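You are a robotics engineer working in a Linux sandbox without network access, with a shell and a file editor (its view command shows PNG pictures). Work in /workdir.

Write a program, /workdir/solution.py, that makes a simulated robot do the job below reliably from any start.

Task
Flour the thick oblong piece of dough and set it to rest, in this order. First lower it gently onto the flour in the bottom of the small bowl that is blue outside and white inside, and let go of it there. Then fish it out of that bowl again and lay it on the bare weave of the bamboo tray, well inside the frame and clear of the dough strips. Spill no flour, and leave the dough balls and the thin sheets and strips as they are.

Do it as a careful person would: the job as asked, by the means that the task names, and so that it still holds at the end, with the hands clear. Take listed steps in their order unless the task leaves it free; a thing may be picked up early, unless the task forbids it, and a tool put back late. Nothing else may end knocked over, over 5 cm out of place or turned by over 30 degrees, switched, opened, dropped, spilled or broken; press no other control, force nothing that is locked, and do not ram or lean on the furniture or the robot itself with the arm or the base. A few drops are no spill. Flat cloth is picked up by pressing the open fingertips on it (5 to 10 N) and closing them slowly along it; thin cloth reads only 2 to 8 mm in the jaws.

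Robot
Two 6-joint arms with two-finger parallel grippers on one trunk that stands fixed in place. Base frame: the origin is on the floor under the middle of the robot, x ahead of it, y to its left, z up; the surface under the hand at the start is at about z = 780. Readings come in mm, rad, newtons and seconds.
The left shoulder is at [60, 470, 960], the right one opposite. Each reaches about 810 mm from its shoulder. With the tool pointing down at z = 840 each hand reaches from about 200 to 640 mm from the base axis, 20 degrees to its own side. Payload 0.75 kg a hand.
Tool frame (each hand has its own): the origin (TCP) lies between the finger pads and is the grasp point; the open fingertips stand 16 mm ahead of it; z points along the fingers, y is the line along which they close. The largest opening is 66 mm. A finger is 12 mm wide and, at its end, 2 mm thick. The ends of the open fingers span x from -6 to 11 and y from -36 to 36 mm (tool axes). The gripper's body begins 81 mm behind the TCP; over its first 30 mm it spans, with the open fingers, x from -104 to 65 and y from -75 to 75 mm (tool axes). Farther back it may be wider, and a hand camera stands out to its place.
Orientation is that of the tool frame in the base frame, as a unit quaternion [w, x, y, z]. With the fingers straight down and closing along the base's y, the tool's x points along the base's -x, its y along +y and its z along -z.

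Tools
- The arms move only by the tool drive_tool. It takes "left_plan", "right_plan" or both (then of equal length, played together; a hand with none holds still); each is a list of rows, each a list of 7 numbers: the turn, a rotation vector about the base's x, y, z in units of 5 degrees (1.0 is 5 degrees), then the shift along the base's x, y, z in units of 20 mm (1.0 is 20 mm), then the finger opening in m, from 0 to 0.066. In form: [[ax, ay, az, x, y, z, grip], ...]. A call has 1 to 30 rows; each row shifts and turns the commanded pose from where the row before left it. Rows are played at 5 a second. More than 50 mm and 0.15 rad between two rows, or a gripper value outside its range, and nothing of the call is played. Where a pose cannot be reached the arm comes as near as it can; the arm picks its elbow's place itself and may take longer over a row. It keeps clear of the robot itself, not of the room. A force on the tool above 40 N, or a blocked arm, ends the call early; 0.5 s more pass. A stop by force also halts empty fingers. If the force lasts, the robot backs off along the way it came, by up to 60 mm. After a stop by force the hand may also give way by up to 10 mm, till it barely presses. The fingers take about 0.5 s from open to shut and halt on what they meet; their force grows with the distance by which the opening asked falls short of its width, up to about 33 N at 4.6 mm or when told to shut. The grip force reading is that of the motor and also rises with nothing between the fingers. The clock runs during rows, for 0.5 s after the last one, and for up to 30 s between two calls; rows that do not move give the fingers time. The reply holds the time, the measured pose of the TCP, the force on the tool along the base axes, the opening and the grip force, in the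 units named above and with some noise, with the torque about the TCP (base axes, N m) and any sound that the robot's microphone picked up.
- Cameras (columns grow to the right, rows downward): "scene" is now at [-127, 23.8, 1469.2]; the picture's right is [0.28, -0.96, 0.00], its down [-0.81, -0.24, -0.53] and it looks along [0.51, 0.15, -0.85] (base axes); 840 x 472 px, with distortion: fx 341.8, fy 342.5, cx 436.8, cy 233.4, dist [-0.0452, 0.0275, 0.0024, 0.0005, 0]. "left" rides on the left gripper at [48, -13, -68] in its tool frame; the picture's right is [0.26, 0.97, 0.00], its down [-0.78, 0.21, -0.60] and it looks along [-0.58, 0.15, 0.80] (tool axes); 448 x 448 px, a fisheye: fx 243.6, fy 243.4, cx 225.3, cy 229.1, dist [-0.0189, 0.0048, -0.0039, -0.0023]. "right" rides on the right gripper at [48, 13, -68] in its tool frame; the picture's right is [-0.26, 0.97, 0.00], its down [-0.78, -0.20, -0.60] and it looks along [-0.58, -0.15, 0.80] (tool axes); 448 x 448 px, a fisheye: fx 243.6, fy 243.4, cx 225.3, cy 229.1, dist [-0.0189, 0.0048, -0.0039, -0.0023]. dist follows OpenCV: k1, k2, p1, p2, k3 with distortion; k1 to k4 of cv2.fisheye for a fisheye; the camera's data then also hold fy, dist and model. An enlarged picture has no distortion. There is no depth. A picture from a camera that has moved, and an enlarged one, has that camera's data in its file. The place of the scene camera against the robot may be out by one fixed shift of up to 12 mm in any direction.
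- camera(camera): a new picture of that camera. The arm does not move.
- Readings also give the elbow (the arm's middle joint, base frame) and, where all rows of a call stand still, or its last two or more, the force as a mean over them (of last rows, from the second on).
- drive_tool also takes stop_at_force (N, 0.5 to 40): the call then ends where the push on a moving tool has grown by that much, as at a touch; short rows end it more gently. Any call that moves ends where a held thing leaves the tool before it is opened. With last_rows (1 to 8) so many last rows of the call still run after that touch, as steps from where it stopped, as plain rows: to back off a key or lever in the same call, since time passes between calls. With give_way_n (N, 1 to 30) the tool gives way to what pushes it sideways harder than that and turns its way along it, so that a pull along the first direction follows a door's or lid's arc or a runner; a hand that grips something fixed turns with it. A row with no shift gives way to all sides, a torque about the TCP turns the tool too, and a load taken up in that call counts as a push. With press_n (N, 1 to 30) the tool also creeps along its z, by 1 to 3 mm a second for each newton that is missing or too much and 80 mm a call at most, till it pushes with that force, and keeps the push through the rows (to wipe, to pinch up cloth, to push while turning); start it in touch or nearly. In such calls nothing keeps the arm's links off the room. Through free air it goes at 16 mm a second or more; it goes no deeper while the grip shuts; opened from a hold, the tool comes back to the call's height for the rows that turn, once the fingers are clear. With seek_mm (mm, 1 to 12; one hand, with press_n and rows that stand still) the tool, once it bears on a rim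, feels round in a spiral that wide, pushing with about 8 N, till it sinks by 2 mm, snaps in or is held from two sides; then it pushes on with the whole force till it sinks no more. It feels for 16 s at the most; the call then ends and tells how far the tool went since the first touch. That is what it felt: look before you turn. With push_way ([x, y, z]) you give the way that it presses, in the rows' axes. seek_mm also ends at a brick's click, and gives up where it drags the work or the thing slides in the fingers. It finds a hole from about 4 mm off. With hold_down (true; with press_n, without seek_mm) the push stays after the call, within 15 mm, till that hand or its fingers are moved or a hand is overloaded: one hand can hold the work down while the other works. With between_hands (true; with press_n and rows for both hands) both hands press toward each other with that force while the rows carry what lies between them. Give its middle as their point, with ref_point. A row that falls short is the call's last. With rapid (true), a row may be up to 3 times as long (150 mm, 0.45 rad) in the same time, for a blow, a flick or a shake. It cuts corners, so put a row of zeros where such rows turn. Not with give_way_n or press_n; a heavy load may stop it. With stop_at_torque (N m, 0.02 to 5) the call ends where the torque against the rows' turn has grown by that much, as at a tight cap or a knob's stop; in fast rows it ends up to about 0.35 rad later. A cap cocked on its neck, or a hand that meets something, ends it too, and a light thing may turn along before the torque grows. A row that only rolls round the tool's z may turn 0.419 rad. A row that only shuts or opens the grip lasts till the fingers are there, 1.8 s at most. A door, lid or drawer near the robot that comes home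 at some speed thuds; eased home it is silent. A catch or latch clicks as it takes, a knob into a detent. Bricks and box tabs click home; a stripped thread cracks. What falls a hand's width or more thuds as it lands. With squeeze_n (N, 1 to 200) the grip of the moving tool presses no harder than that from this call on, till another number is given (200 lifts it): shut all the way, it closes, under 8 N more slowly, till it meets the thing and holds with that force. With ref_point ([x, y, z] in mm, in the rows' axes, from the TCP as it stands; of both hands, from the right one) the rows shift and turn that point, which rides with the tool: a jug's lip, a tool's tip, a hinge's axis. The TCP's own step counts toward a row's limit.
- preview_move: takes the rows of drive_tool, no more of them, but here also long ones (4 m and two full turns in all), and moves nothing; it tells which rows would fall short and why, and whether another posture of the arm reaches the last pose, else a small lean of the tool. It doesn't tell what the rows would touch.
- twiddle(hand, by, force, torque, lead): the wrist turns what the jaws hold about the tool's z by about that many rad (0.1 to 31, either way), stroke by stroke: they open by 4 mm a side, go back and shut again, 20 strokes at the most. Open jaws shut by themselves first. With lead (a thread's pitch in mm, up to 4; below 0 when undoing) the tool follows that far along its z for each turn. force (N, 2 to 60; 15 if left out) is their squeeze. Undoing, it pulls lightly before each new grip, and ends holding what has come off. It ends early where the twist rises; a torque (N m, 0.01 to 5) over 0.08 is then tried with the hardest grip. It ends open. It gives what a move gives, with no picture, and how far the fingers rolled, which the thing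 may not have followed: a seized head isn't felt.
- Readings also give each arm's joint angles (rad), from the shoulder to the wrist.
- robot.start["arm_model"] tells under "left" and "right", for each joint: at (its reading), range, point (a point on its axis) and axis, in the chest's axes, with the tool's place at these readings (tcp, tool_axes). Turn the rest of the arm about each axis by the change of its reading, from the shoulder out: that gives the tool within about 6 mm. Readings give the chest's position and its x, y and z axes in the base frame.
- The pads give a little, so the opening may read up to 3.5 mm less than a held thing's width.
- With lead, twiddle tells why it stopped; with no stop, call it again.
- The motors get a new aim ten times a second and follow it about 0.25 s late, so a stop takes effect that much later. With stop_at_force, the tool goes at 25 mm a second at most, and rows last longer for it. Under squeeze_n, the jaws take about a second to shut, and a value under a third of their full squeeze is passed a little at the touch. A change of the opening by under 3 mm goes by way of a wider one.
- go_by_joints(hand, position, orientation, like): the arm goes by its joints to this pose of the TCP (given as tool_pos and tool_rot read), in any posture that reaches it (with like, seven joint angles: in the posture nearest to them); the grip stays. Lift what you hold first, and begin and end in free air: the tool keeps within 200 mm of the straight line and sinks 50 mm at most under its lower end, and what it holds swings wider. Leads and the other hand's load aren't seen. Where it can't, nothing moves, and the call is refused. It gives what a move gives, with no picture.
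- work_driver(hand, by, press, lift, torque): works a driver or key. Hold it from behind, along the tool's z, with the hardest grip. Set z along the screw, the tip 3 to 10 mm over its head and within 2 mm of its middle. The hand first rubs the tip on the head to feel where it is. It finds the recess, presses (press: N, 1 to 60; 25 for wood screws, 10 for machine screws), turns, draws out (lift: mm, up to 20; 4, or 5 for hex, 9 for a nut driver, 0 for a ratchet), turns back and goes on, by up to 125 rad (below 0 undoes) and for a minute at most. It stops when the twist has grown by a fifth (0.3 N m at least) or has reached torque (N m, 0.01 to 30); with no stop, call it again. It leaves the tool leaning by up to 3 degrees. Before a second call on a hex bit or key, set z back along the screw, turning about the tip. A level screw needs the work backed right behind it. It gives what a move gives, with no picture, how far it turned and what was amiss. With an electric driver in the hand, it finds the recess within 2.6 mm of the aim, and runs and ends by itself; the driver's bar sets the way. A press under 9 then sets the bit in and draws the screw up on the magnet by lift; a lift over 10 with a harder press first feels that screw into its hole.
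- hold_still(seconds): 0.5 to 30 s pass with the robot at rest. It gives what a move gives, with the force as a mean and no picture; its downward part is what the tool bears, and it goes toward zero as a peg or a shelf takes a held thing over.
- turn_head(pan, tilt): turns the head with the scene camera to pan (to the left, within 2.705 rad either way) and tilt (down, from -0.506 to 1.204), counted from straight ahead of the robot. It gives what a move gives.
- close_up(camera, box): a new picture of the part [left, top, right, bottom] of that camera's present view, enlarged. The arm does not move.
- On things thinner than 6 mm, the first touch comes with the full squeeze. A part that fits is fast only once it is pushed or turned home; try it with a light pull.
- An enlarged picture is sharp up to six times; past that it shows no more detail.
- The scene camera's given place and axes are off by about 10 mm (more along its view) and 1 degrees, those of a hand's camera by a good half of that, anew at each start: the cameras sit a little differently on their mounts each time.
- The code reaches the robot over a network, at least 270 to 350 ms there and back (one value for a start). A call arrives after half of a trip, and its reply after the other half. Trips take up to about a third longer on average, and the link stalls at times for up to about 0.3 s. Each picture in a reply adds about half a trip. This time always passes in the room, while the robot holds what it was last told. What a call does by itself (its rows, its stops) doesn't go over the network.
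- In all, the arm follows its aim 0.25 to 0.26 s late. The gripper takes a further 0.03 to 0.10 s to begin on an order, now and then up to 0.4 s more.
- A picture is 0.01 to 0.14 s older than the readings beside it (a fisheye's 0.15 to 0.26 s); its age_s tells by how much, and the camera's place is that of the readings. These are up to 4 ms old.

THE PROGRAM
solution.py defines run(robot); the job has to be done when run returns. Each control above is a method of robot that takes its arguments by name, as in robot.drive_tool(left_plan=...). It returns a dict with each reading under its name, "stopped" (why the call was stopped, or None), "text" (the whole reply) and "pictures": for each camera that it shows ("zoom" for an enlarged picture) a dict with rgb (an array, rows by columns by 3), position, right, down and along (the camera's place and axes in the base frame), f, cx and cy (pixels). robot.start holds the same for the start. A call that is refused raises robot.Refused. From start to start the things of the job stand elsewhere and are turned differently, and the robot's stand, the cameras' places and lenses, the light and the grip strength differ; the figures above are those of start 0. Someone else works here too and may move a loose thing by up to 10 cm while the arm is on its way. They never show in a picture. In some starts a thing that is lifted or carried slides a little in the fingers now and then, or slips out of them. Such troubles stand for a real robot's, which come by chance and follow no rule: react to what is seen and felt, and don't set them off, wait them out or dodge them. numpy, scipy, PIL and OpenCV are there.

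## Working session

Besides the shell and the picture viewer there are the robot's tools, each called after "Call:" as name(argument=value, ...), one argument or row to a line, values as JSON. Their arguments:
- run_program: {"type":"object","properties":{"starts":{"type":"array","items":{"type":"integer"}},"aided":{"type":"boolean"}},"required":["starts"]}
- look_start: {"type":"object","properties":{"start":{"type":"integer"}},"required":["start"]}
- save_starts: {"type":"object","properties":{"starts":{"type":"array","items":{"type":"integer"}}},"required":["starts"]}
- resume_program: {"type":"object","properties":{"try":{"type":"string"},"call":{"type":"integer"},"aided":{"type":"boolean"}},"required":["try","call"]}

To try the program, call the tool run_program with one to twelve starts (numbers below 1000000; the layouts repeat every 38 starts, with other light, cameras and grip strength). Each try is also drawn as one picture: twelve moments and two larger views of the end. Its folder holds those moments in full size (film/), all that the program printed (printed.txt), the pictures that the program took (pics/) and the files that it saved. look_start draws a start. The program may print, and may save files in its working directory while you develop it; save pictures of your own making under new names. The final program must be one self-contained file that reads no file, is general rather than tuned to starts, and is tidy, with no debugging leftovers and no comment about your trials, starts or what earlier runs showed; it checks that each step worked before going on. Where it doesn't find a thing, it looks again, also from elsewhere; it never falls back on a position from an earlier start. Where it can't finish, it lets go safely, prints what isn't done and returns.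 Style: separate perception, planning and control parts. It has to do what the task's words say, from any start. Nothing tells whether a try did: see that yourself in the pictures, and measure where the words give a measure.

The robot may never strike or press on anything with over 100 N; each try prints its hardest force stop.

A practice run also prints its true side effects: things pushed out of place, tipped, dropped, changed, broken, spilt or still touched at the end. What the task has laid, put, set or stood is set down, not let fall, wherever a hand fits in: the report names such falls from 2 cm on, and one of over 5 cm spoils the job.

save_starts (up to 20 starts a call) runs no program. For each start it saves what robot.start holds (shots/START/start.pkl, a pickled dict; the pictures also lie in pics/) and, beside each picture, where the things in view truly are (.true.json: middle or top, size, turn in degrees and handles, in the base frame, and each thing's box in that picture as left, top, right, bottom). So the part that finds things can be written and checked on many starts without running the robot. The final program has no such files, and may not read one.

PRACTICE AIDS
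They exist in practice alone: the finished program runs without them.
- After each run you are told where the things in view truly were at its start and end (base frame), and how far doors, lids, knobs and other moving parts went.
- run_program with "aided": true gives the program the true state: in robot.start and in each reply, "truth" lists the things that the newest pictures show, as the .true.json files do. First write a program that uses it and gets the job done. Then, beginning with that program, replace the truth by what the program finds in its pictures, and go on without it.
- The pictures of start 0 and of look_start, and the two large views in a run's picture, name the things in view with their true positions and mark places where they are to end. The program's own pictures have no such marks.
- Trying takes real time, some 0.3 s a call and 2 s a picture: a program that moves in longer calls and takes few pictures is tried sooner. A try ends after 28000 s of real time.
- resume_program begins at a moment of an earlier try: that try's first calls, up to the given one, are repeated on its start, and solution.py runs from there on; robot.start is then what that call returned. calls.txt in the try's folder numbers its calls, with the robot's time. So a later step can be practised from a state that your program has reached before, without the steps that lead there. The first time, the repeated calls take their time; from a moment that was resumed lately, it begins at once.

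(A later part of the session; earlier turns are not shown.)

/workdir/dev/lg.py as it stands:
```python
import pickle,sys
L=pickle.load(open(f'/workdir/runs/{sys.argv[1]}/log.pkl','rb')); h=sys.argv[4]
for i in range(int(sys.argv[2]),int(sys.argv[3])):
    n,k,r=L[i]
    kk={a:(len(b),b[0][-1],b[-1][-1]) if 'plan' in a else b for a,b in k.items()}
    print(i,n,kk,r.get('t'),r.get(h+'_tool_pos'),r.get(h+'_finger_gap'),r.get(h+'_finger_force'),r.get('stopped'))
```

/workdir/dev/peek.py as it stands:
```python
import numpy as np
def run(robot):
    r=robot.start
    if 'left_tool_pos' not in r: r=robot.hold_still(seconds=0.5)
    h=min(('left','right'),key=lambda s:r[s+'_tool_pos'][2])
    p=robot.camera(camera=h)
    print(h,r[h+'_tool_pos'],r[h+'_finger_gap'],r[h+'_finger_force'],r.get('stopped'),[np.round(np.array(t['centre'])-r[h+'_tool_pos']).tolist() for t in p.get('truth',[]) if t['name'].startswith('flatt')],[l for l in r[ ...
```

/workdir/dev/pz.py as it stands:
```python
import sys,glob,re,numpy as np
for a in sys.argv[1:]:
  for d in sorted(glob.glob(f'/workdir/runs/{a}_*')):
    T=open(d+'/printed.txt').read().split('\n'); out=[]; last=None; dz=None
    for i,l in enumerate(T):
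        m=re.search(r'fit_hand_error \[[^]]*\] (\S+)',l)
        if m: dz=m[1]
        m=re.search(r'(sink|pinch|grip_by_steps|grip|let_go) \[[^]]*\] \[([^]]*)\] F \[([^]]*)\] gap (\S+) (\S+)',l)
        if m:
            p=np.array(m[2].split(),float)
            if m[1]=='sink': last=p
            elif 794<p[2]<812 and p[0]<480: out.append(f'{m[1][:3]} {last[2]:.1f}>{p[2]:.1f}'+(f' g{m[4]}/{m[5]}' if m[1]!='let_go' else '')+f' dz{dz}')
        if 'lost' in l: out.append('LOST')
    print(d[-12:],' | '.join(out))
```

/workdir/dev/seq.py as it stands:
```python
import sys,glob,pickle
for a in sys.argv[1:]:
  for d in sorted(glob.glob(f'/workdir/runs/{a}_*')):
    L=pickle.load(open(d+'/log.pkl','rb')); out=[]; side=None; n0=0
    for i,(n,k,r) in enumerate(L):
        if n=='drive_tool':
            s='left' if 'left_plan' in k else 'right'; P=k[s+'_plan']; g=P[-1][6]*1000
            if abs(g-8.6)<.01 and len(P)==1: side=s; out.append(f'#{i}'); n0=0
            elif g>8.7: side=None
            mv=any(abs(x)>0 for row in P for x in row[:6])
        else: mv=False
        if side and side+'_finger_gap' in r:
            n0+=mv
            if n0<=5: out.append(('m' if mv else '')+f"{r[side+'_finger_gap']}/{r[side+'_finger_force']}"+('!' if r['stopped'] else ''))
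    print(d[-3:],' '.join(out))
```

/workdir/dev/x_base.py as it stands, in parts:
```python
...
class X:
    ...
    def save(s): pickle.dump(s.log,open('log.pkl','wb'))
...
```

```bash
cd /workdir/dev; python lg.py 165_start1101 85 140 left | cut -c1-220; cp peek.py ../solution.py; sed -n 118,136p ../runs/165_start1101/calls.txt | cut -c1-150
```

```text
85 drive_tool {'left_plan': (5, 0.006999999999999999, 0.006999999999999999)} 162.2 [313.2, -59.1, 886.4] 6.8 2.5 None
86 drive_tool {'left_plan': (7, 0.006999999999999999, 0.006999999999999999)} 164.5 [331.6, -36.1, 902.4] 6.8 2.0 None
87 drive_tool {'left_plan': (7, 0.006999999999999999, 0.006999999999999999)} 166.7 [398.6, 99.0, 887.8] 6.8 2.7 None
88 camera {'camera': 'left'} None None None None None
89 drive_tool {'left_plan': (1, 0.006999999999999999, 0.006999999999999999)} 168.1 [397.0, 102.3, 883.7] 6.8 2.7 None
90 camera {'camera': 'left'} None None None None None
91 drive_tool {'left_plan': (2, 0.006999999999999999, 0.006999999999999999)} 169.8 [398.2, 104.6, 875.6] 6.8 1.8 None
92 camera {'camera': 'left'} None None None None None
93 drive_tool {'left_plan': (4, 0.006999999999999999, 0.006999999999999999)} 171.9 [395.6, 104.2, 843.1] 6.8 2.5 None
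94 drive_tool {'left_plan': (3, 0.006999999999999999, 0.006999999999999999)} 173.3 [397.0, 102.9, 830.7] 6.8 2.3 None
95 drive_tool {'left_plan': (2, 0.006999999999999999, 0.006999999999999999)} 174.5 [397.3, 102.9, 826.6] 6.8 2.8 None
96 drive_tool {'left_plan': (2, 0.006999999999999999, 0.006999999999999999)} 175.7 [397.6, 102.9, 823.0] 6.8 2.5 None
97 drive_tool {'left_plan': (2, 0.006999999999999999, 0.006999999999999999)} 176.9 [397.7, 103.1, 819.7] 6.8 2.2 None
98 drive_tool {'left_plan': (1, 0.006999999999999999, 0.006999999999999999)} 177.8 [397.6, 103.1, 817.4] 6.8 2.5 None
99 drive_tool {'left_plan': (1, 0.006999999999999999, 0.006999999999999999)} 178.8 [397.5, 103.3, 817.2] 6.8 2.2 None
100 drive_tool {'left_plan': (8, 0.0107, 0.038), 'squeeze_n': 200.0} 181.4 [398.1, 103.0, 818.0] 38.0 0.0 None
101 drive_tool {'left_plan': (9, 0.038, 0.038)} 184.0 [399.0, 99.8, 888.3] 38.0 0.2 None
102 drive_tool {'left_plan': (3, 0.038, 0.038)} 185.4 [399.7, 99.1, 921.3] 38.0 0.1 None
103 drive_tool {'left_plan': (13, 0.038, 0.038)} 188.8 [302.0, 557.4, 1062.5] 38.0 0.0 None
104 close_up {'camera': 'scene', 'box': [231, 137, 603, 331]} None None None None None
105 drive_tool {'left_plan': (14, 0.042, 0.066), 'squeeze_n': 200.0} 193.6 [678.7, 478.7, 924.6] 65.6 0.0 None
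106 camera {'camera': 'left'} None None None None None
107 drive_tool {'left_plan': (16, 0.062, 0.038), 'squeeze_n': 200.0} 198.1 [400.7, 111.4, 924.5] 38.3 0.1 None
108 camera {'camera': 'left'} None None None None None
109 close_up {'camera': 'left', 'box': [143, 63, 283, 194]} None None None None None
110 drive_tool {'left_plan': (4, 0.038, 0.038)} 200.7 [395.6, 103.5, 886.6] 38.3 0.0 None
111 camera {'camera': 'left'} None None None None None
112 close_up {'camera': 'left', 'box': [135, 58, 306, 219]} None None None None None
113 drive_tool {'left_plan': (5, 0.038, 0.038)} 203.4 [396.1, 105.6, 853.1] 38.3 0.2 None
114 drive_tool {'left_plan': (5, 0.038, 0.038)} 205.2 [397.3, 104.6, 833.1] 38.3 0.0 None
115 drive_tool {'left_plan': (2, 0.038, 0.038)} 206.4 [396.8, 105.0, 828.5] 38.3 0.0 None
116 drive_tool {'left_plan': (2, 0.038, 0.038)} 207.6 [396.5, 105.5, 823.9] 38.3 0.0 None
117 drive_tool {'left_plan': (2, 0.038, 0.038)} 208.7 [396.5, 105.5, 819.7] 38.3 0.0 None
118 drive_tool {'left_plan': (2, 0.038, 0.038)} 209.9 [396.7, 105.4, 815.8] 38.3 0.0 None
119 drive_tool {'left_plan': (1, 0.038, 0.038)} 210.9 [396.7, 105.4, 814.0] 38.3 0.1 None
120 drive_tool {'left_plan': (1, 0.038, 0.038)} 211.9 [397.0, 105.1, 814.7] 38.3 0.1 None
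121 drive_tool {'left_plan': (6, 0.0343, 0.0158), 'squeeze_n': 200.0} 213.9 [397.8, 104.7, 816.1] 15.4 0.1 None
122 drive_tool {'left_plan': (1, 0.012199999999999999, 0.012199999999999999), 'squeeze_n': 200.0} 214.9 [397.9, 104.6, 816.2] 11.7 0.1 None
123 drive_tool {'left_plan': (1, 0.0086, 0.0086), 'squeeze_n': 200.0} 216.6 [398.1, 104.5, 816.4] 9.4 0.0 None
124 drive_tool {'left_plan': (1, 0.0045, 0.0045), 'squeeze_n': 4.0} 217.6 [398.2, 104.5, 816.5] 4.7 5.1 None
125 drive_tool {'left_plan': (1, 0.0045, 0.0045)} 218.6 [398.6, 104.4, 816.4] 5.1 1.3 stopped in row 1 (left hand): the held thing left the tool; the commanded pose is now the measured one
126 hold_still {'seconds': 0.5} 219.8 [398.6, 104.4, 816.4] 1.0 23.5 None
127 drive_tool {'left_plan': (1, 0.0045, 0.0045), 'squeeze_n': 2.0} 221.3 [398.9, 104.2, 816.2] 4.9 1.5 None
128 drive_tool {'left_plan': (7, 0.0045, 0.0045)} 223.6 [398.7, 101.4, 855.9] 4.9 1.6 None
129 drive_tool {'left_plan': (3, 0.0045, 0.0045)} 225.0 [398.5, 102.2, 887.8] 4.6 2.0 None
130 drive_tool {'left_plan': (10, 0.0045, 0.0045)} 227.9 [409.7, 324.4, 894.2] 4.6 2.0 None
131 drive_tool {'left_plan': (13, 0.0045, 0.0045)} 228.9 [410.9, 326.0, 894.0] 4.6 2.1 stopped in row 1 (left hand): the held thing left the tool; the commanded pose is now the measured one
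132 hold_still {'seconds': 0.5} 230.1 [410.7, 325.8, 894.0] 4.5 1.5 None
133 drive_tool {'left_plan': (13, 0.0045, 0.0045)} 233.5 [673.8, 469.6, 877.3] 4.5 1.9 None
134 close_up {'camera': 'scene', 'box': [231, 137, 603, 331]} None None None None None
135 drive_tool {'left_plan': (6, 0.0045, 0.0045)} 236.0 [679.5, 475.5, 827.0] 4.5 1.6 None
136 drive_tool {'left_plan': (2, 0.0045, 0.0045)} 237.2 [680.7, 475.8, 825.5] 4.5 1.4 None
137 drive_tool {'left_plan': (2, 0.0045, 0.0045)} 238.4 [679.9, 475.9, 820.4] 4.5 2.0 None
138 drive_tool {'left_plan': (2, 0.0045, 0.0045)} 239.6 [680.7, 475.9, 817.0] 4.9 2.0 None
139 drive_tool {'left_plan': (2, 0.0045, 0.0045)} 240.8 [681.1, 476.5, 815.5] 4.9 2.7 None
118 209.9 s drive_tool
119 210.9 s drive_tool
120 211.9 s drive_tool
121 213.9 s drive_tool
122 214.9 s drive_tool
123 216.6 s drive_tool
124 217.6 s drive_tool
125 218.6 s drive_tool
126 219.8 s hold_still
127 221.3 s drive_tool
128 223.6 s drive_tool
129 225.0 s drive_tool
130 227.9 s drive_tool
131 228.9 s drive_tool
132 230.1 s hold_still
133 233.5 s drive_tool
134 233.8 s close_up
135 236.0 s drive_tool
136 237.2 s drive_tool
```

Call:
resume_program(
  try="165_start1101",
  call=125,
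  aided=true,
)

```text
start 1101: the program ran to its end; ended at 219 s after 1 calls; force stops 0; side effects: dough piece is still touched; picture: runs/166_start1101/film.png
truly, at the start (base frame, mm): flattened dough piece middle [477.0, -215.0, 784.0]; cereal bowl middle [394.0, 103.0, 814.0], turned -168.0 degrees; bamboo tray middle [780.0, 422.0, 796.0], turned -90.0 degrees; floury dough bowl middle [658.0, 58.0, 827.0], turned -90.0 degrees; dough lump middle [666.0, 74.0, 827.0]; purple spatula middle [572.0, -296.0, 784.0], turned -151.0 degrees
truly, at the end (base frame, mm): flattened dough piece middle [395.0, 102.0, 802.0]; cereal bowl middle [394.0, 103.0, 814.0], turned -168.0 degrees; bamboo tray middle [780.0, 422.0, 796.0], turned -90.0 degrees; floury dough bowl middle [658.0, 58.0, 827.0], turned -90.0 degrees; dough lump middle [666.0, 74.0, 827.0]; pasta machine crank middle [553.0, -495.0, 871.0], turned to -0.0 degrees (shut 0.0, open 360.0); left wide noodle roller middle [613.0, -600.0, 887.0], turned to 0.0 degrees (shut 0.0, open 360.0); right wide noodle roller middle [612.0, -617.0, 887.0], turned to 0.0 degrees (shut 0.0, open 360.0); left fine noodle roller middle [611.0, -635.0, 887.0], turned to 0.0 degrees (shut 0.0, open 360.0); plain roller middle [616.0, -548.0, 880.0], turned to -0.0 degrees (shut 0.0, open 360.0); right fine noodle roller middle [610.0, -652.0, 887.0], turned to 0.0 degrees (shut 0.0, open 360.0); purple spatula middle [572.0, -296.0, 784.0], turned -151.0 degrees
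truly, parts that move: pasta machine crank turns from 0 (shut) to 360 (open) degrees: -0 at the start, -0 to -0 on the way, -0 at the end; right wide noodle roller turns from 0 (shut) to 360 (open) degrees: 0 at the start, 0 to 0 on the way, 0 at the end; plain roller turns from 0 (shut) to 360 (open) degrees: -0 at the start, -0 to -0 on the way, -0 at the end; right fine noodle roller turns from 0 (shut) to 360 (open) degrees: 0 at the start, 0 to 0 on the way, 0 at the end; left wide noodle roller turns from 0 (shut) to 360 (open) degrees: 0 at the start, 0 to 0 on the way, 0 at the end; left fine noodle roller turns from 0 (shut) to 360 (open) degrees: 0 at the start, 0 to 0 on the way, 0 at the end
left [398.4, 104.6, 816.4] 5.1 1.8 stopped in row 1 (left hand): the held thing left the tool; the commanded pose is now the measured one [[-3.0, -3.0, -14.0]] []
```

Call:
resume_program(
  try="165_start1101",
  call=127,
)

```text
start 1101: the program ran to its end; ended at 222 s after 1 calls; force stops 0; side effects: dough piece is still touched; picture: runs/167_start1101/film.png
truly, at the start (base frame, mm): flattened dough piece middle [477.0, -215.0, 784.0]; cereal bowl middle [394.0, 103.0, 814.0], turned -168.0 degrees; bamboo tray middle [780.0, 422.0, 796.0], turned -90.0 degrees; floury dough bowl middle [658.0, 58.0, 827.0], turned -90.0 degrees; dough lump middle [666.0, 74.0, 827.0]; purple spatula middle [572.0, -296.0, 784.0], turned -151.0 degrees
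truly, at the end (base frame, mm): flattened dough piece middle [395.0, 102.0, 802.0]; cereal bowl middle [394.0, 103.0, 814.0], turned -168.0 degrees; bamboo tray middle [780.0, 422.0, 796.0], turned -90.0 degrees; floury dough bowl middle [658.0, 58.0, 827.0], turned -90.0 degrees; dough lump middle [666.0, 74.0, 827.0]; pasta machine crank middle [553.0, -495.0, 871.0], turned to -0.0 degrees (shut 0.0, open 360.0); left wide noodle roller middle [613.0, -600.0, 887.0], turned to 0.0 degrees (shut 0.0, open 360.0); right wide noodle roller middle [612.0, -617.0, 887.0], turned to 0.0 degrees (shut 0.0, open 360.0); left fine noodle roller middle [611.0, -635.0, 887.0], turned to 0.0 degrees (shut 0.0, open 360.0); plain roller middle [616.0, -548.0, 880.0], turned to -0.0 degrees (shut 0.0, open 360.0); right fine noodle roller middle [610.0, -652.0, 887.0], turned to 0.0 degrees (shut 0.0, open 360.0); purple spatula middle [572.0, -296.0, 784.0], turned -151.0 degrees
truly, parts that move: pasta machine crank turns from 0 (shut) to 360 (open) degrees: -0 at the start, -0 to -0 on the way, -0 at the end; left wide noodle roller turns from 0 (shut) to 360 (open) degrees: 0 at the start, 0 to 0 on the way, 0 at the end; right wide noodle roller turns from 0 (shut) to 360 (open) degrees: 0 at the start, 0 to 0 on the way, 0 at the end; left fine noodle roller turns from 0 (shut) to 360 (open) degrees: 0 at the start, 0 to 0 on the way, 0 at the end; plain roller turns from 0 (shut) to 360 (open) degrees: -0 at the start, -0 to -0 on the way, -0 at the end; right fine noodle roller turns from 0 (shut) to 360 (open) degrees: 0 at the start, 0 to 0 on the way, 0 at the end
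left [398.7, 104.4, 816.2] 4.8 1.8 None [] []
```

Call:
resume_program(
  try="165_start1101",
  call=129,
)

```text
start 1101: the program ran to its end; ended at 226 s after 1 calls; force stops 0; side effects: dough piece is still touched; something was spilt; picture: runs/168_start1101/film.png
truly, at the start (base frame, mm): flattened dough piece middle [477.0, -215.0, 784.0]; cereal bowl middle [394.0, 103.0, 814.0], turned -168.0 degrees; bamboo tray middle [780.0, 422.0, 796.0], turned -90.0 degrees; floury dough bowl middle [658.0, 58.0, 827.0], turned -90.0 degrees; dough lump middle [666.0, 74.0, 827.0]; purple spatula middle [572.0, -296.0, 784.0], turned -151.0 degrees
truly, at the end (base frame, mm): flattened dough piece middle [396.0, 100.0, 868.0]; cereal bowl middle [394.0, 103.0, 814.0], turned -168.0 degrees; bamboo tray middle [780.0, 422.0, 796.0], turned -90.0 degrees; floury dough bowl middle [658.0, 58.0, 827.0], turned -90.0 degrees; dough lump middle [666.0, 74.0, 827.0]; pasta machine crank middle [553.0, -495.0, 871.0], turned to -0.0 degrees (shut 0.0, open 360.0); left wide noodle roller middle [613.0, -600.0, 887.0], turned to 0.0 degrees (shut 0.0, open 360.0); right wide noodle roller middle [612.0, -617.0, 887.0], turned to 0.0 degrees (shut 0.0, open 360.0); left fine noodle roller middle [611.0, -635.0, 887.0], turned to 0.0 degrees (shut 0.0, open 360.0); plain roller middle [616.0, -548.0, 880.0], turned to -0.0 degrees (shut 0.0, open 360.0); right fine noodle roller middle [610.0, -652.0, 887.0], turned to 0.0 degrees (shut 0.0, open 360.0); purple spatula middle [572.0, -296.0, 784.0], turned -151.0 degrees
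truly, parts that move: pasta machine crank turns from 0 (shut) to 360 (open) degrees: -0 at the start, -0 to -0 on the way, -0 at the end; left wide noodle roller turns from 0 (shut) to 360 (open) degrees: 0 at the start, 0 to 0 on the way, 0 at the end; right wide noodle roller turns from 0 (shut) to 360 (open) degrees: 0 at the start, 0 to 0 on the way, 0 at the end; left fine noodle roller turns from 0 (shut) to 360 (open) degrees: 0 at the start, 0 to 0 on the way, 0 at the end; plain roller turns from 0 (shut) to 360 (open) degrees: -0 at the start, -0 to -0 on the way, -0 at the end; right fine noodle roller turns from 0 (shut) to 360 (open) degrees: 0 at the start, 0 to 0 on the way, 0 at the end
left [398.4, 102.1, 888.0] 4.7 2.0 None [] []
```

```bash
cd /workdir; ls runs/168_start1101/pics runs/168_start1101/film runs/167_start1101/pics; ls runs/165_start1101/pics | tail -12; python -c "
from PIL import Image
import glob
fs=[sorted(glob.glob(f'runs/{r}_start1101/pics/*left.png'))[-1] for r in (166,167,168)]
W=Image.new('RGB',(448*3*1+0,448))
for i,f in enumerate(fs): W.paste(Image.open(f),(448*i,0))
W.save('/tmp/m.png')"
```

```text
runs/167_start1101/pics:
156_left.json
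156_left.png

runs/168_start1101/film:
00_218s.png
01_218s.png
02_218s.png
03_218s.png
04_218s.png
05_218s.png
06_226s.png
07_226s.png
08_226s.png
09_226s.png
10_226s.png
11_226s.png

runs/168_start1101/pics:
158_left.json
158_left.png
132_left.json
132_left.png
133_zoom.json
133_zoom.png
136_left.json
136_left.png
137_zoom.json
137_zoom.png
162_zoom.json
162_zoom.png
176_zoom.json
176_zoom.png
```

View /tmp/m.png

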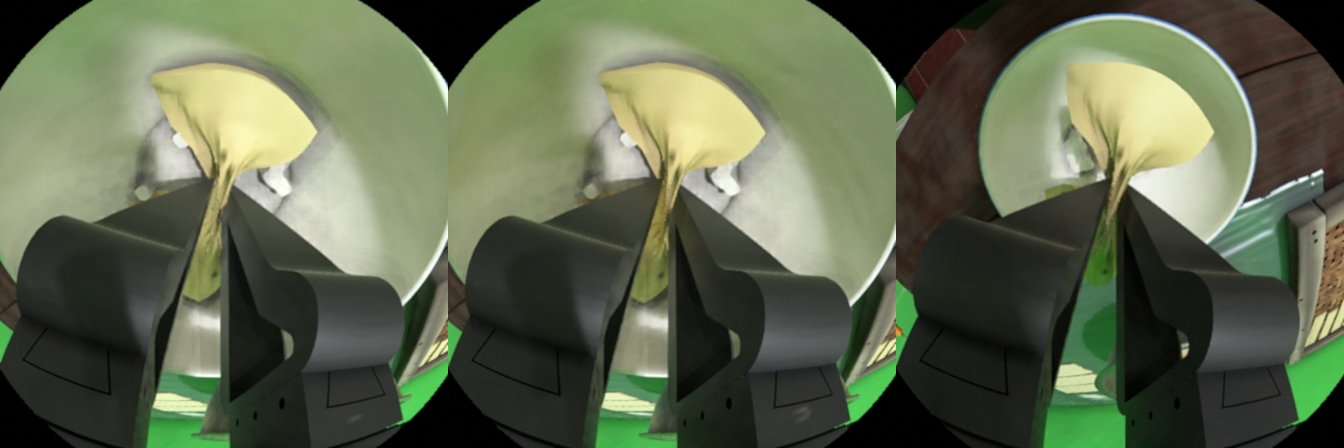

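Call:
resume_program(
  try="165_start1101",
  call=128,
)

```text
start 1101: the program ran to its end; ended at 224 s after 1 calls; force stops 0; side effects: dough piece is still touched; something was spilt; picture: runs/169_start1101/film.png
truly, at the start (base frame, mm): flattened dough piece middle [477.0, -215.0, 784.0]; cereal bowl middle [394.0, 103.0, 814.0], turned -168.0 degrees; bamboo tray middle [780.0, 422.0, 796.0], turned -90.0 degrees; floury dough bowl middle [658.0, 58.0, 827.0], turned -90.0 degrees; dough lump middle [666.0, 74.0, 827.0]; purple spatula middle [572.0, -296.0, 784.0], turned -151.0 degrees
truly, at the end (base frame, mm): flattened dough piece middle [396.0, 100.0, 838.0]; cereal bowl middle [394.0, 103.0, 814.0], turned -168.0 degrees; bamboo tray middle [780.0, 422.0, 796.0], turned -90.0 degrees; floury dough bowl middle [658.0, 58.0, 827.0], turned -90.0 degrees; dough lump middle [666.0, 74.0, 827.0]; pasta machine crank middle [553.0, -495.0, 871.0], turned to -0.0 degrees (shut 0.0, open 360.0); left wide noodle roller middle [613.0, -600.0, 887.0], turned to 0.0 degrees (shut 0.0, open 360.0); right wide noodle roller middle [612.0, -617.0, 887.0], turned to 0.0 degrees (shut 0.0, open 360.0); left fine noodle roller middle [611.0, -635.0, 887.0], turned to 0.0 degrees (shut 0.0, open 360.0); plain roller middle [616.0, -548.0, 880.0], turned to -0.0 degrees (shut 0.0, open 360.0); right fine noodle roller middle [610.0, -652.0, 887.0], turned to 0.0 degrees (shut 0.0, open 360.0); purple spatula middle [572.0, -296.0, 784.0], turned -151.0 degrees
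truly, parts that move: pasta machine crank turns from 0 (shut) to 360 (open) degrees: -0 at the start, -0 to -0 on the way, -0 at the end; left wide noodle roller turns from 0 (shut) to 360 (open) degrees: 0 at the start, 0 to 0 on the way, 0 at the end; right wide noodle roller turns from 0 (shut) to 360 (open) degrees: 0 at the start, 0 to 0 on the way, 0 at the end; left fine noodle roller turns from 0 (shut) to 360 (open) degrees: 0 at the start, 0 to 0 on the way, 0 at the end; plain roller turns from 0 (shut) to 360 (open) degrees: -0 at the start, -0 to -0 on the way, -0 at the end; right fine noodle roller turns from 0 (shut) to 360 (open) degrees: 0 at the start, 0 to 0 on the way, 0 at the end
left [398.8, 101.5, 856.0] 4.6 1.9 None [] []
```

```bash
cd /workdir; ls dev; cat dev/cx.py; echo ------; cat dev/hx.py; diff /tmp/src_134/g_arm.py src/g_arm.py; diff /tmp/src_134/h_skills.py src/h_skills.py
```

```text
aim.py
allp.py
arm0.py
bp.py
build.sh
cams.py
cr.py
cx.py
e1.py
e2.py
e3.py
e4.py
ed.py
fc.py
fin.py
flour.py
fm.py
fr.py
fs.py
fs2.py
geo.py
gf.py
gp.py
gq.py
hf.py
hx.py
hz.py
jx.py
kin.py
lg.py
lg.sh
lib.py
list.py
lz.sh
mkf.py
mkpairs.py
mkrep.py
mkx.py
mky.py
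mock.py
mont.py
mt.py
o1.py
peek.py
pre.py
probe.py
px.py
pz.py
rep.sh
rp.py
rx.py
ry.py
seq.py
sh.py
sl.sh
sq.py
t1.py
t10.py
t11.py
t12.py
t13.py
t14.py
t15.py
t16.py
t17.py
t18.py
t19.py
t2.py
t20.py
t21.py
t3.py
t4.py
t5.py
t6.py
t7.py
t8.py
t9.py
t_.py
tg.py
tops.py
wrap.py
x1.py
x10.py
x11.py
x12.py
x13.py
x2.py
x3.py
x4.py
x5.py
x6.py
x7.py
x8.py
x9.py
x_base.py
xh.py
y_base.py
zf.py
zs.py
import sys
d=float(sys.argv[1]); h=sys.argv[2] if len(sys.argv)>2 else 'right'
open('/workdir/solution.py','w').write(f'''import numpy as np
def run(robot):
    h="{h}"
    def show(n,r): print(n,r[h+'_tool_pos'],r[h+'_force'],r.get(h+'_mean force'),r[h+'_finger_gap'],r[h+'_finger_force'],(r.get('stopped') or '')[:70])
    def go(n,rows,**k):
        r=robot.drive_tool(**{{h+'_plan':rows}},**k); show(n,r); return r
    show('start',robot.start)
    if {d}: go('back',[[0,0,0,0,0,{d}/20,.066]])
    r=go('close',[[0]*6+[g/1000] for g in np.linspace(66,14,15)[1:]],squeeze_n=200)
    go('hold',[[0]*6+[.007]],squeeze_n=2)
    go('lift',[[0,0,0,0,0,7/20,.007]]*7)
    p=robot.camera(camera=h)
    print([t['centre'] for t in p.get('truth',[]) if t['name'].startswith('flatt')])
''')
------
"""hx.py side 'pinch code' : pinch variant, then lift and swing, with truth"""
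import sys
open('/workdir/solution.py','w').write('''
import numpy as np
def run(robot):
    side=%r; now={}; out=[]
    def show(t,r): now.update(r); out.append(f"{t}:{r[side+'_finger_gap']}/{r[side+'_finger_force']}"+('STOP' if r['stopped'] else '')); return r[side+'_finger_force']
    def j(gs,sq=None,d=(0,0,0)):
        k={} if sq is None else dict(squeeze_n=sq); now['g']=gs[-1]
        return show(f'j{gs[-1]:.1f}' if not any(d) else 'mv',robot.drive_tool(**{side+'_plan':[[0,0,0]+[x/20/len(gs) for x in d]+[g/1000] for g in gs]},**k))
    def ramp(g): return j(list(np.linspace(38,g,int((38-g)/3.6)+1)[1:]),200)
    def h(s=.5): return show('h',robot.hold_still(seconds=s))
    def pic():
        r=robot.camera(camera=side)
        out.append(f"z{now[side+'_tool_pos'][2]-16:.0f}"+str([np.round(np.array(t['centre'])-now[side+'_tool_pos']).astype(int).tolist() for t in r.get('truth',[]) if t['name'].startswith('flatt')][0]))
    %s
    pic(); g=now['g']
    j([g]*7,d=(0,0,48)); j([g]*3,d=(0,0,30)); pic()
    s=1 if side=='left' else -1
    for _ in range(3):
        j([g]*6,d=(0,150*s,0)); j([g]*6,d=(0,-150*s,0))
    pic(); print(' '.join(out))
'''%(sys.argv[1],sys.argv[2]))
38,39c38,39
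<     PINCH_SQUEEZE = 4.0
<     HOLDING_GAP = 7.0        # a squeeze that goes on past this presses a ridge out below the fingertips
---
>     CLOSING_SQUEEZE = 4.0
>     FIRM_HOLD = 1.3          # a thin fold that is held with less may work loose
41,43c41,43
<     PINCH_GAP = 4.5          # jaws that get this close with no force are empty
<     LEAST_GAP = 3.0
<     JAW_STEP = 3.6           # a row; the jaws do not follow steps under 3 mm
---
>     PINCH_GAP = 4.5          # jaws that get closer than this with no force are empty
>     LEAST_STEP = 3.1         # the jaws do not follow smaller steps
>     JAW_STEP = 3.6           # a row
83c83
<         return self.gap < self.asked_gap + 1 and self._reading("finger_force") < 0.45
---
>         return self.gap < self.asked_gap + 2 and self._reading("finger_force") < 0.45
151c151
<         if self.asked_gap <= self.PINCH_GAP:
---
>         if self.asked_gap < self.PINCH_GAP:
154c154
<         self.asked_gap = self.LEAST_GAP
---
>         self.asked_gap -= self.LEAST_STEP
199,209c199,200
<     def _hold(self, gap, squeeze):
<         self.asked_gap, self.asked_squeeze, self.holding = gap, squeeze, True
<         self._drive([])
< 
<     def grip(self, gap):
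<         """Slides the fingers together to the gap, then holds with a light squeeze."""
<         self._work_jaws(gap)
<         self._hold(self.HOLDING_GAP, self.HOLDING_SQUEEZE)
< 
<     def pinch(self):
<         """Closes on a standing fold by steps, so as not to jolt it, then follows the yielding dough with a squeeze.
---
>     def _squeeze(self, gap):
>         """Follows the yielding dough towards the gap. Returns the force of the hold.
212a204,217
>         self.asked_gap, self.holding, forces = gap, True, []
>         for squeeze in (self.CLOSING_SQUEEZE, self.CLOSING_SQUEEZE, self.HOLDING_SQUEEZE):
>             self.asked_squeeze = squeeze
>             self._drive([])
>             forces.append(self._reading("finger_force"))
>         return np.mean(forces[1:])
> 
>     def grip(self, sliding_gap, holding_gap):
>         """Slides the fingers together, which raises a fold, and holds that."""
>         self._work_jaws(sliding_gap)
>         self._squeeze(holding_gap)
> 
>     def pinch(self):
>         """Closes on a standing fold by steps, so as not to jolt it, and more closely if the hold is weak."""
215,216c220,221
<         for squeeze in (self.PINCH_SQUEEZE, self.PINCH_SQUEEZE, self.HOLDING_SQUEEZE):
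<             self._hold(self.PINCH_GAP, squeeze)
---
>         if self._squeeze(self.PINCH_GAP) < self.FIRM_HOLD:
>             self._squeeze(self.PINCH_GAP - self.LEAST_STEP)
223a229,234
>     def _relax(self):
>         """Takes each joint's aim back to where the joint is, so that the hand neither creeps nor presses."""
>         ahead = self.kinematics.forward(self._joints())[2] @ self.lead
>         self.lead = np.zeros(6)
>         self._drive(self._rows(-ahead[:3], -ahead[3:] / self.kinematics.LEVER))
> 
238c249,250
<         self.sink(1.0 - pressed)
---
>         self.sink(-pressed)
>         self._relax()
247a260
>         self._relax()
9a10
> HOLDING_GAP = 8.2        # a fold that is squeezed much thinner than this stirs up the flour
159c160
<         arm.sink_to(site.z - 3 * min(misses, 2))
---
>         arm.sink_to(site.z - 3 * (1 + min(misses, 2)))
161c162
<         arm.sink_to(site.z + 4)
---
>         arm.sink_to(site.z + 2)
165a167,168
>     elif standing:
>         arm.grip(FOLD_GAP - 3, HOLDING_GAP - 1.2)
167c170
<         arm.grip(FOLD_GAP - 3 if standing else FOLD_GAP)
---
>         arm.grip(FOLD_GAP, HOLDING_GAP)
```

```bash
cd /workdir; ls runs/169_start1101 runs/169_start1101/pics; python -c "
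from PIL import Image
import glob
fs=[sorted(glob.glob(f'runs/{r}_start1101/pics/*left.png'))[-1] for r in (167,169)]
W=Image.new('RGB',(1500,750))
for i,f in enumerate(fs): W.paste(Image.open(f).crop((90,30,340,280)).resize((750,750),Image.LANCZOS),(750*i,0))
W.save('/tmp/m.png')"; head -30 dev/flour.py
```

```text
runs/169_start1101:
calls.txt
film
film.png
pics
printed.txt
solution.py

runs/169_start1101/pics:
157_left.json
157_left.png
from lib import *
import re
ims=[];lab=[]
for a in sys.argv[1:]:
  for d in sorted(glob.glob(f'/workdir/runs/{a}*')):
    r=d.split('/')[-1]; L=log(r); Z=pics(L,'zoom')
    col=[]
    for i,p in (Z[0],Z[-1]):
        v=View(p); b=find_bowl(v,TABLE_FRONT,(300.,500.)); t=TopView(v,b,42,790,.6).rgb; col.append(bgr(t/np.percentile(t,99)*255,2.2))
    ims.append(np.vstack(col)); lab.append(r.replace('_start','s'))
    out=[]
    for l in open(d+'/printed.txt'):
        m=re.search(r'(grip_by_steps|pinch|grip|let_go) \[[^]]*\] \[([^]]*)\] F \[([^]]*)\]',l)
        if m:
            p=np.array(m[2].split(),float)
            if np.linalg.norm(p[:2]-b)<40: out.append(f'{m[1][0]}{p[2]:.0f}')
    print(r[9:],*out,end='; ')
mont(ims,'/tmp/m.png',12,.8,labels=lab);print('ok')
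```

View /tmp/m.png

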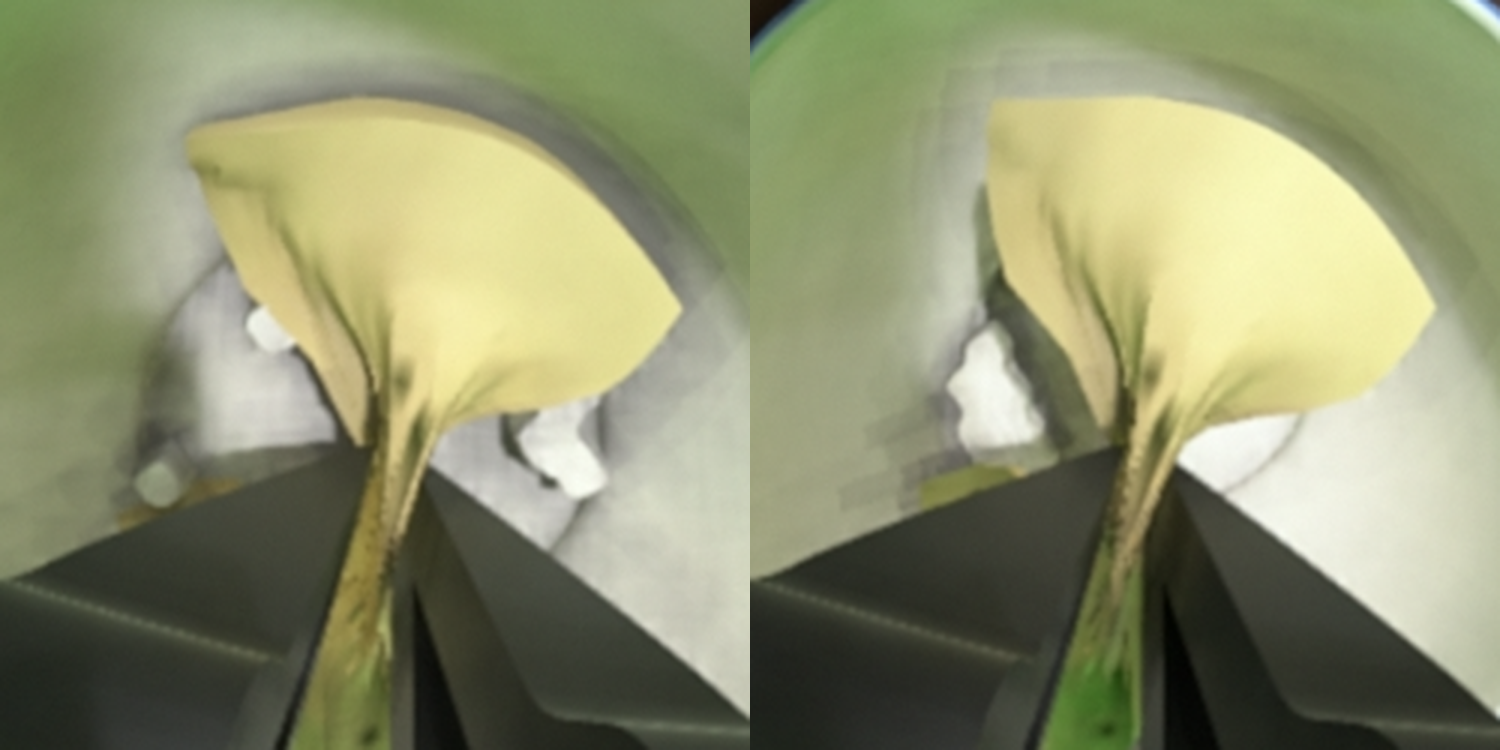

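View /workdir/runs/169_start1101/film.png

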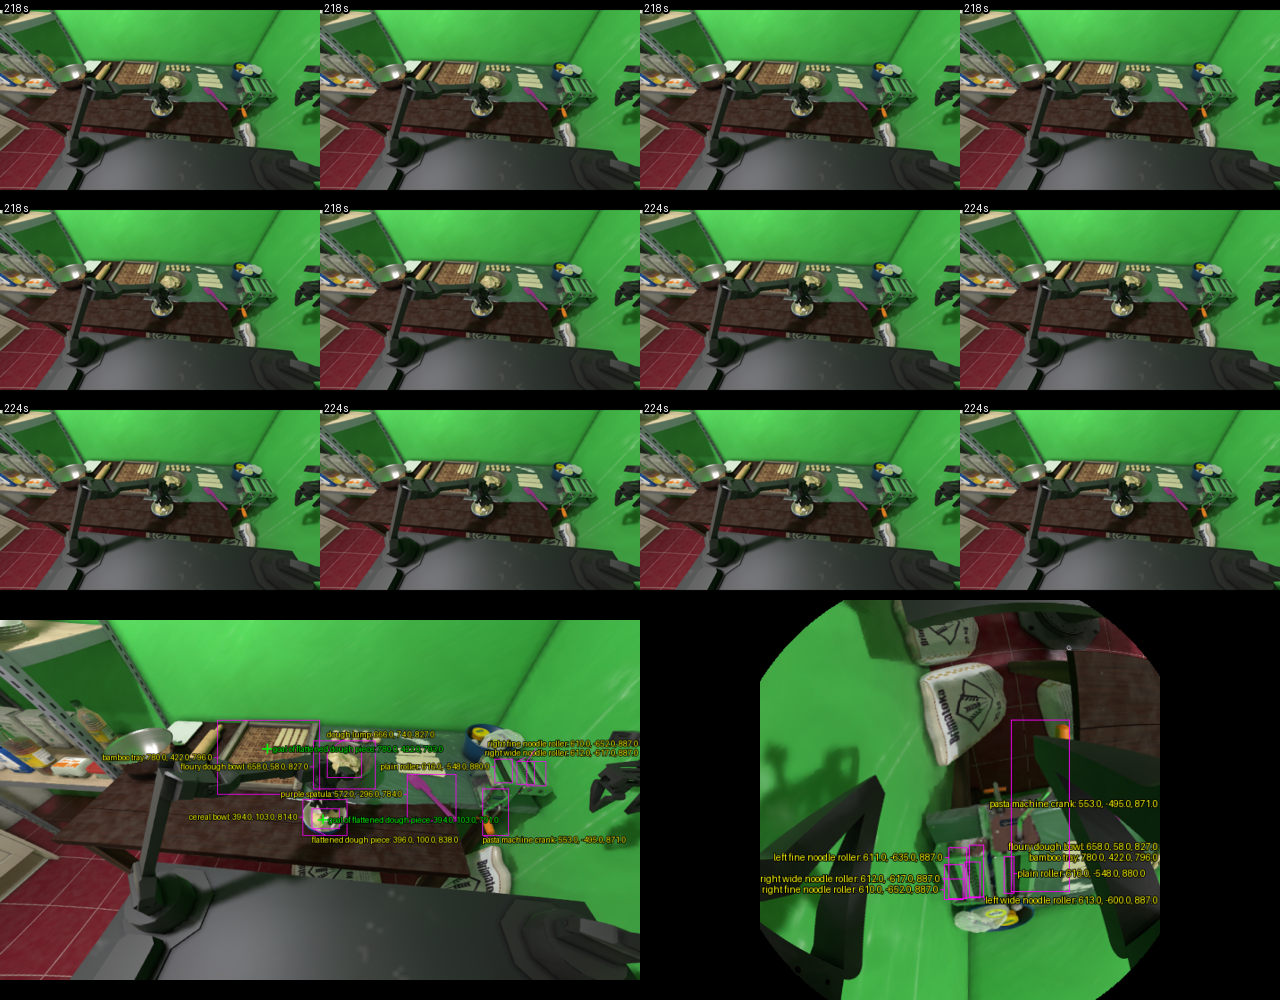

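```bash
cd /workdir/dev; python pz.py 134 157 158; python seq.py 134 157 158 | cut -c1-130
```

```text
134_start323 let 802.9>802.9 dz-0.4 | pin 802.9>799.2 g5.5/3.9 dz-0.4
134_start324 let 802.8>799.8 dz0.3 | pin 803.7>799.6 g4.6/2.7 dz-0.4
134_start325 let 803.6>801.2 dz0.9 | pin 803.1>797.4 g4.6/3.4 dz-5.0
134_start326 let 803.6>800.1 dz1.5 | pin 803.5>800.9 g4.7/1.6 dz0.6
134_start327 let 803.3>799.8 dz-0.8 | pin 803.6>799.1 g5.0/4.1 dz3.4
134_start328 let 803.6>801.6 dz-0.5 | pin 802.5>799.9 g4.8/2.7 dz-0.5
134_start356 let 803.3>802.9 dz-0.9 | pin 803.2>799.4 g4.6/2.0 dz0.1
134_start360 let 803.5>799.3 dz1.6 | pin 803.2>798.4 g4.8/3.7 dz1.5
134_start370 let 803.3>801.8 dz3.9 | pin 802.2>797.7 g5.8/2.9 dz-1.2
134_start375 let 803.9>801.2 dz2.8 | pin 803.1>800.2 g5.2/2.5 dz2.8
134_start382 let 802.9>799.9 dz0.9 | pin 803.1>798.9 g5.1/1.5 dz-0.7
134_start385 let 803.9>801.1 dz2.2 | pin 801.3>797.5 g4.8/3.9 dz1.4
57_start1027 let 802.3>802.9 dz-1.3 | pin 803.6>800.7 g4.8/2.7 dz0.1
57_start1035 let 801.4>795.7 dz-0.9 | pin 803.1>799.1 g5.2/2.3 dz-2.6
57_start1039 let 801.8>799.8 dz3.6 | pin 802.2>794.8 g3.3/2.8 dz1.9
57_start1050 let 803.1>801.6 dz0.8 | pin 803.4>799.9 g4.1/2.4 dz0.8
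57_start1051 let 802.8>800.3 dz-0.9 | pin 802.4>799.6 g1.1/27.8 dz-0.9
57_start1052 let 802.7>799.8 dz5.0 | pin 803.4>800.3 g5.0/3.1 dz5.0
57_start1053 let 802.8>799.2 dz0.3 | pin 802.9>800.0 g4.7/1.8 dz-0.6
57_start1054 let 802.1>799.6 dz3.1 | pin 800.4>796.2 g5.2/1.8 dz-1.1
57_start1055 let 802.7>798.8 dz1.1 | pin 803.5>799.4 g3.8/3.2 dz-0.1
57_start1056 let 802.0>803.4 dz0.6 | pin 802.6>797.0 g4.3/3.1 dz1.6
57_start1057 let 802.8>795.6 dz-1.7 | pin 803.0>800.4 g4.2/2.7 dz-0.6
57_start1058 let 803.0>801.1 dz3.5 | pin 803.6>801.0 g4.8/1.8 dz1.9
58_start1059 
58_start1060 
58_start1061 
58_start1062 
58_start1063 
58_start1064 
58_start1065 
58_start1066 
58_start1067 
58_start1068 
58_start1069 
58_start1070 
323 #71 7.2/3.2 5.6/3.3 5.6/2.9 5.5/3.9 m5.5/3.4 m5.4/3.0 m5.4/3.0 m5.4/2.2 m5.4/3.3
324 #84 9.0/1.1 6.1/1.6! 4.6/2.6 4.6/2.7 4.6/2.7 m4.6/2.2 m4.6/2.2 m4.6/1.9 m4.6/1.8 m4.6/1.4
325 #82 8.0/0.5 4.6/3.5 4.6/3.1 4.6/3.4 m4.6/3.7 m4.6/3.8 m4.6/3.0! 4.6/3.2 m4.6/3.3 m4.6/2.7
326 #81 8.6/1.2 5.6/0.6! 4.6/1.3 4.7/1.8 4.7/1.6 m4.7/1.5 m4.7/1.8 m4.7/1.8 m4.7/1.4 m4.7/1.2
327 #89 8.5/2.9 5.0/4.2 5.0/3.9 5.0/4.1 m5.0/3.3 m5.0/3.9 m4.7/3.5 m4.7/3.7 m4.7/3.6
328 #114 8.7/0.9 4.8/2.3! 4.8/2.1 4.8/2.1 4.8/2.7 m4.8/2.5 m4.8/2.2 m4.8/2.7 m4.8/2.2 m4.8/2.0
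356 #82 7.0/2.7 5.3/0.9! 4.5/1.0 4.6/1.8 4.6/2.0 m4.6/1.2 m4.6/1.5 m4.6/1.3 m4.6/1.5 m4.6/1.3 #121 8.5/0.1 4.7/3.4 4.9/3.4 4.9/3.0
360 #86 5.7/7.4 4.7/4.2 4.7/4.4 4.8/3.7 m4.8/4.4 m4.8/4.1 m4.8/4.2 m4.8/3.6 m4.8/4.3
370 #87 8.5/2.1 5.8/2.1! 5.8/2.3 5.8/2.9 5.8/2.9 m5.8/2.1 m5.8/2.8 m5.8/2.0 m5.8/1.6 m5.8/2.0
375 #119 8.7/1.4 6.0/1.9! 5.2/2.1 5.2/2.4 5.2/2.5 m5.2/2.6 m5.2/2.5 m5.2/2.4 m5.2/1.6 m5.2/2.0
382 #92 8.3/0.6 5.1/1.6 5.1/1.5 5.1/1.5 m5.1/1.5 m5.1/1.6 m5.1/0.8 m5.1/1.1 m5.1/1.6
385 #83 7.7/2.1 4.8/4.4 4.8/3.6 4.8/3.9 m4.8/3.9 m4.8/3.6 m4.8/4.0 m4.7/3.5 m4.7/3.5
027 #94 8.3/0.9 4.8/2.7 4.8/3.0 4.8/2.7 m4.5/2.4! 4.5/1.9 m4.5/2.4 m4.5/2.6 m4.5/2.1 m4.5/2.2
035 #96 8.1/2.2 5.8/1.9! 5.2/2.0 5.2/2.4 5.2/2.3 m5.2/1.9 m5.2/2.5 m5.2/2.2 m5.2/2.2 m5.2/1.4
039 #99 7.4/2.1 2.7/24.2 5.0/0.8 5.1/0.9 1.6/25.2 1.6/24.6 2.8/5.9! 3.3/2.8 m3.4/2.9 m3.4/3.4 m3.4/3.5 m3.4/3.3 m3.4/3.2
050 #118 8.4/1.1 5.1/1.0! 4.1/2.0 4.1/1.8 4.1/2.4 m4.1/2.1 m4.1/1.5 m4.1/1.6 m4.1/1.8 m4.1/1.9
051 #114 8.1/0.0 1.9/22.5 4.7/1.2 4.7/1.2 1.4/23.5 3.5/2.6! 2.5/5.9 1.1/27.8 m2.7/3.3 m2.7/3.2 m3.3/3.9 m3.3/3.4 m3.3/3.6
052 #118 8.2/0.7 5.0/3.5 5.0/2.7 5.0/3.1 m5.0/3.1 m5.0/3.4 m5.0/3.0 m5.0/2.5 m5.0/3.2
053 #91 8.5/0.1 4.7/1.7! 4.7/2.2 4.7/1.9 4.7/1.8 m4.7/1.7 m4.7/1.9 m4.7/2.4 m4.7/1.3 m4.7/2.1
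054 #95 6.0/3.8 4.8/7.5 5.2/1.7! 5.2/2.4 5.2/1.8 m5.2/2.1 m5.3/2.6 m5.3/2.2 m5.3/2.5 m5.3/2.1
055 #89 8.7/0.1 5.1/1.9 5.1/1.9 5.1/1.4 3.4/6.2 3.4/5.8 3.8/3.2 m3.8/3.2 m3.8/3.2 m3.8/3.9 m3.8/3.4 m3.8/3.3
056 #86 9.1/0.0 4.2/2.8! 4.3/3.0 4.3/3.1 4.3/3.1 m4.3/2.6 m4.3/2.3 m4.3/2.8 m4.3/3.0 m4.3/3.0
057 #89 8.4/1.8 5.9/1.6! 5.4/1.6 5.4/1.3 5.4/1.7 3.7/5.4 3.8/4.1 4.2/2.7 m4.2/3.1 m4.2/3.1 m4.2/2.6 m4.2/2.4 m4.2/2.3
058 #87 6.5/2.9 4.6/1.4 4.8/1.8 4.8/1.8 m4.8/1.9 m4.8/2.3 m4.8/1.6 m4.8/1.8 m4.8/2.1Traceback (most recent call last):
  File "/workdir/dev/seq.py", line 4, in <module>
    L=pickle.load(open(d+'/log.pkl','rb')); out=[]; side=None; n0=0
                  ~~~~^^^^^^^^^^^^^^^^^^^
FileNotFoundError: [Errno 2] No such file or directory: '/workdir/runs/158_start1059/log.pkl'
```

```bash
cd /workdir/dev; python - <<'E'
import pickle,numpy as np
np.set_printoptions(precision=2,suppress=True)
L=pickle.load(open('/workdir/runs/165_start1101/log.pkl','rb'))
for i in (99,119,120,128):
    P=np.array(L[i][1]['left_plan']); print(i); print(np.c_[P[:,:3]*5,P[:,3:6]*20])
for i in range(118,130):
    r=L[i][2]; print(i,r['left_tool_pos'],r['left_force'],r['left_joint angles'],r['left_tool_rot'], [l for l in r['text'].split('\n') if 'sound' in l or 'hear' in l])
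E
```

```text
99
[[-0.89 -1.12 -0.11  2.81 -4.13 12.88]]
119
[[ 0.    0.    0.   -0.   -0.   -1.55]]
120
[[-1.05 -0.92 -0.11  3.6  -3.53 12.79]]
128
[[-0.98 -0.89 -0.01  3.26 -3.57 19.02]
 [ 0.06  0.06 -0.19 -0.1   0.11  6.17]
 [ 0.05  0.05 -0.02 -0.1   0.11  6.17]
 [ 0.05  0.05 -0.02 -0.1   0.11  6.17]
 [-0.11  0.23  0.08 -0.72 -0.44  6.15]
 [ 0.05  0.05 -0.03 -0.1   0.11  6.17]
 [ 0.05  0.05 -0.03 -0.1   0.11  6.17]]
118 [396.7, 105.4, 815.8] [3.2, -2.5, 5.5] [0.833, 0.674, 0.0, 1.389, -0.023, 1.087, -0.012] [0.0, 0.415, 0.91, 0.011] []
119 [396.7, 105.4, 814.0] [2.4, -2.8, 6.0] [0.833, 0.677, 0.0, 1.391, -0.023, 1.084, -0.012] [0.0, 0.415, 0.91, 0.011] []
120 [397.0, 105.1, 814.7] [-7.9, 7.3, -3.1] [0.833, 0.677, 0.0, 1.388, -0.023, 1.087, -0.012] [0.0, 0.415, 0.91, 0.011] []
121 [397.8, 104.7, 816.1] [-2.5, 1.7, -1.1] [0.833, 0.677, 0.0, 1.384, -0.024, 1.089, -0.012] [0.001, 0.415, 0.91, 0.011] []
122 [397.9, 104.6, 816.2] [-2.3, 1.9, -1.6] [0.833, 0.677, 0.0, 1.382, -0.024, 1.089, -0.012] [0.001, 0.415, 0.91, 0.011] []
123 [398.1, 104.5, 816.4] [-1.1, 0.7, -0.8] [0.833, 0.677, 0.0, 1.382, -0.024, 1.089, -0.012] [0.002, 0.415, 0.91, 0.011] []
124 [398.2, 104.5, 816.5] [3.7, -2.6, 0.7] [0.833, 0.677, 0.0, 1.382, -0.024, 1.089, -0.012] [0.002, 0.415, 0.91, 0.011] []
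125 [398.6, 104.4, 816.4] [-0.8, 3.0, -0.4] [0.833, 0.677, 0.0, 1.382, -0.026, 1.089, -0.01] [0.002, 0.415, 0.91, 0.012] []
126 [398.6, 104.4, 816.4] [-4.1, 5.0, -0.6] [0.833, 0.677, 0.0, 1.382, -0.026, 1.089, -0.01] [0.002, 0.415, 0.91, 0.012] []
127 [398.9, 104.2, 816.2] [-2.4, 3.8, -0.8] [0.833, 0.677, 0.0, 1.382, -0.028, 1.086, -0.009] [0.004, 0.415, 0.91, 0.012] []
128 [398.7, 101.4, 855.9] [0.1, 0.5, -3.4] [0.834, 0.637, 0.0, 1.311, -0.019, 1.218, -0.023] [-0.007, 0.418, 0.908, 0.013] []
129 [398.5, 102.2, 887.8] [0.0, 0.8, -9.4] [0.834, 0.595, 0.0, 1.271, -0.019, 1.299, -0.023] [-0.007, 0.418, 0.908, 0.013] []
```

```bash
cd /workdir/dev; python flour.py 165 2>&1 | tail -3
```

```text
1059 l803 p800; 1064 l803 p800; 1070 l804 p801; 1078 l803 p802; 1083 l805 p802; 1088 l802 p800; 1089 l803 p802; 1097 l805 p801; 1101 l804 p802; 1102 l803 p800; 1105 l804 p801; 1108 l804 p800; ok
```

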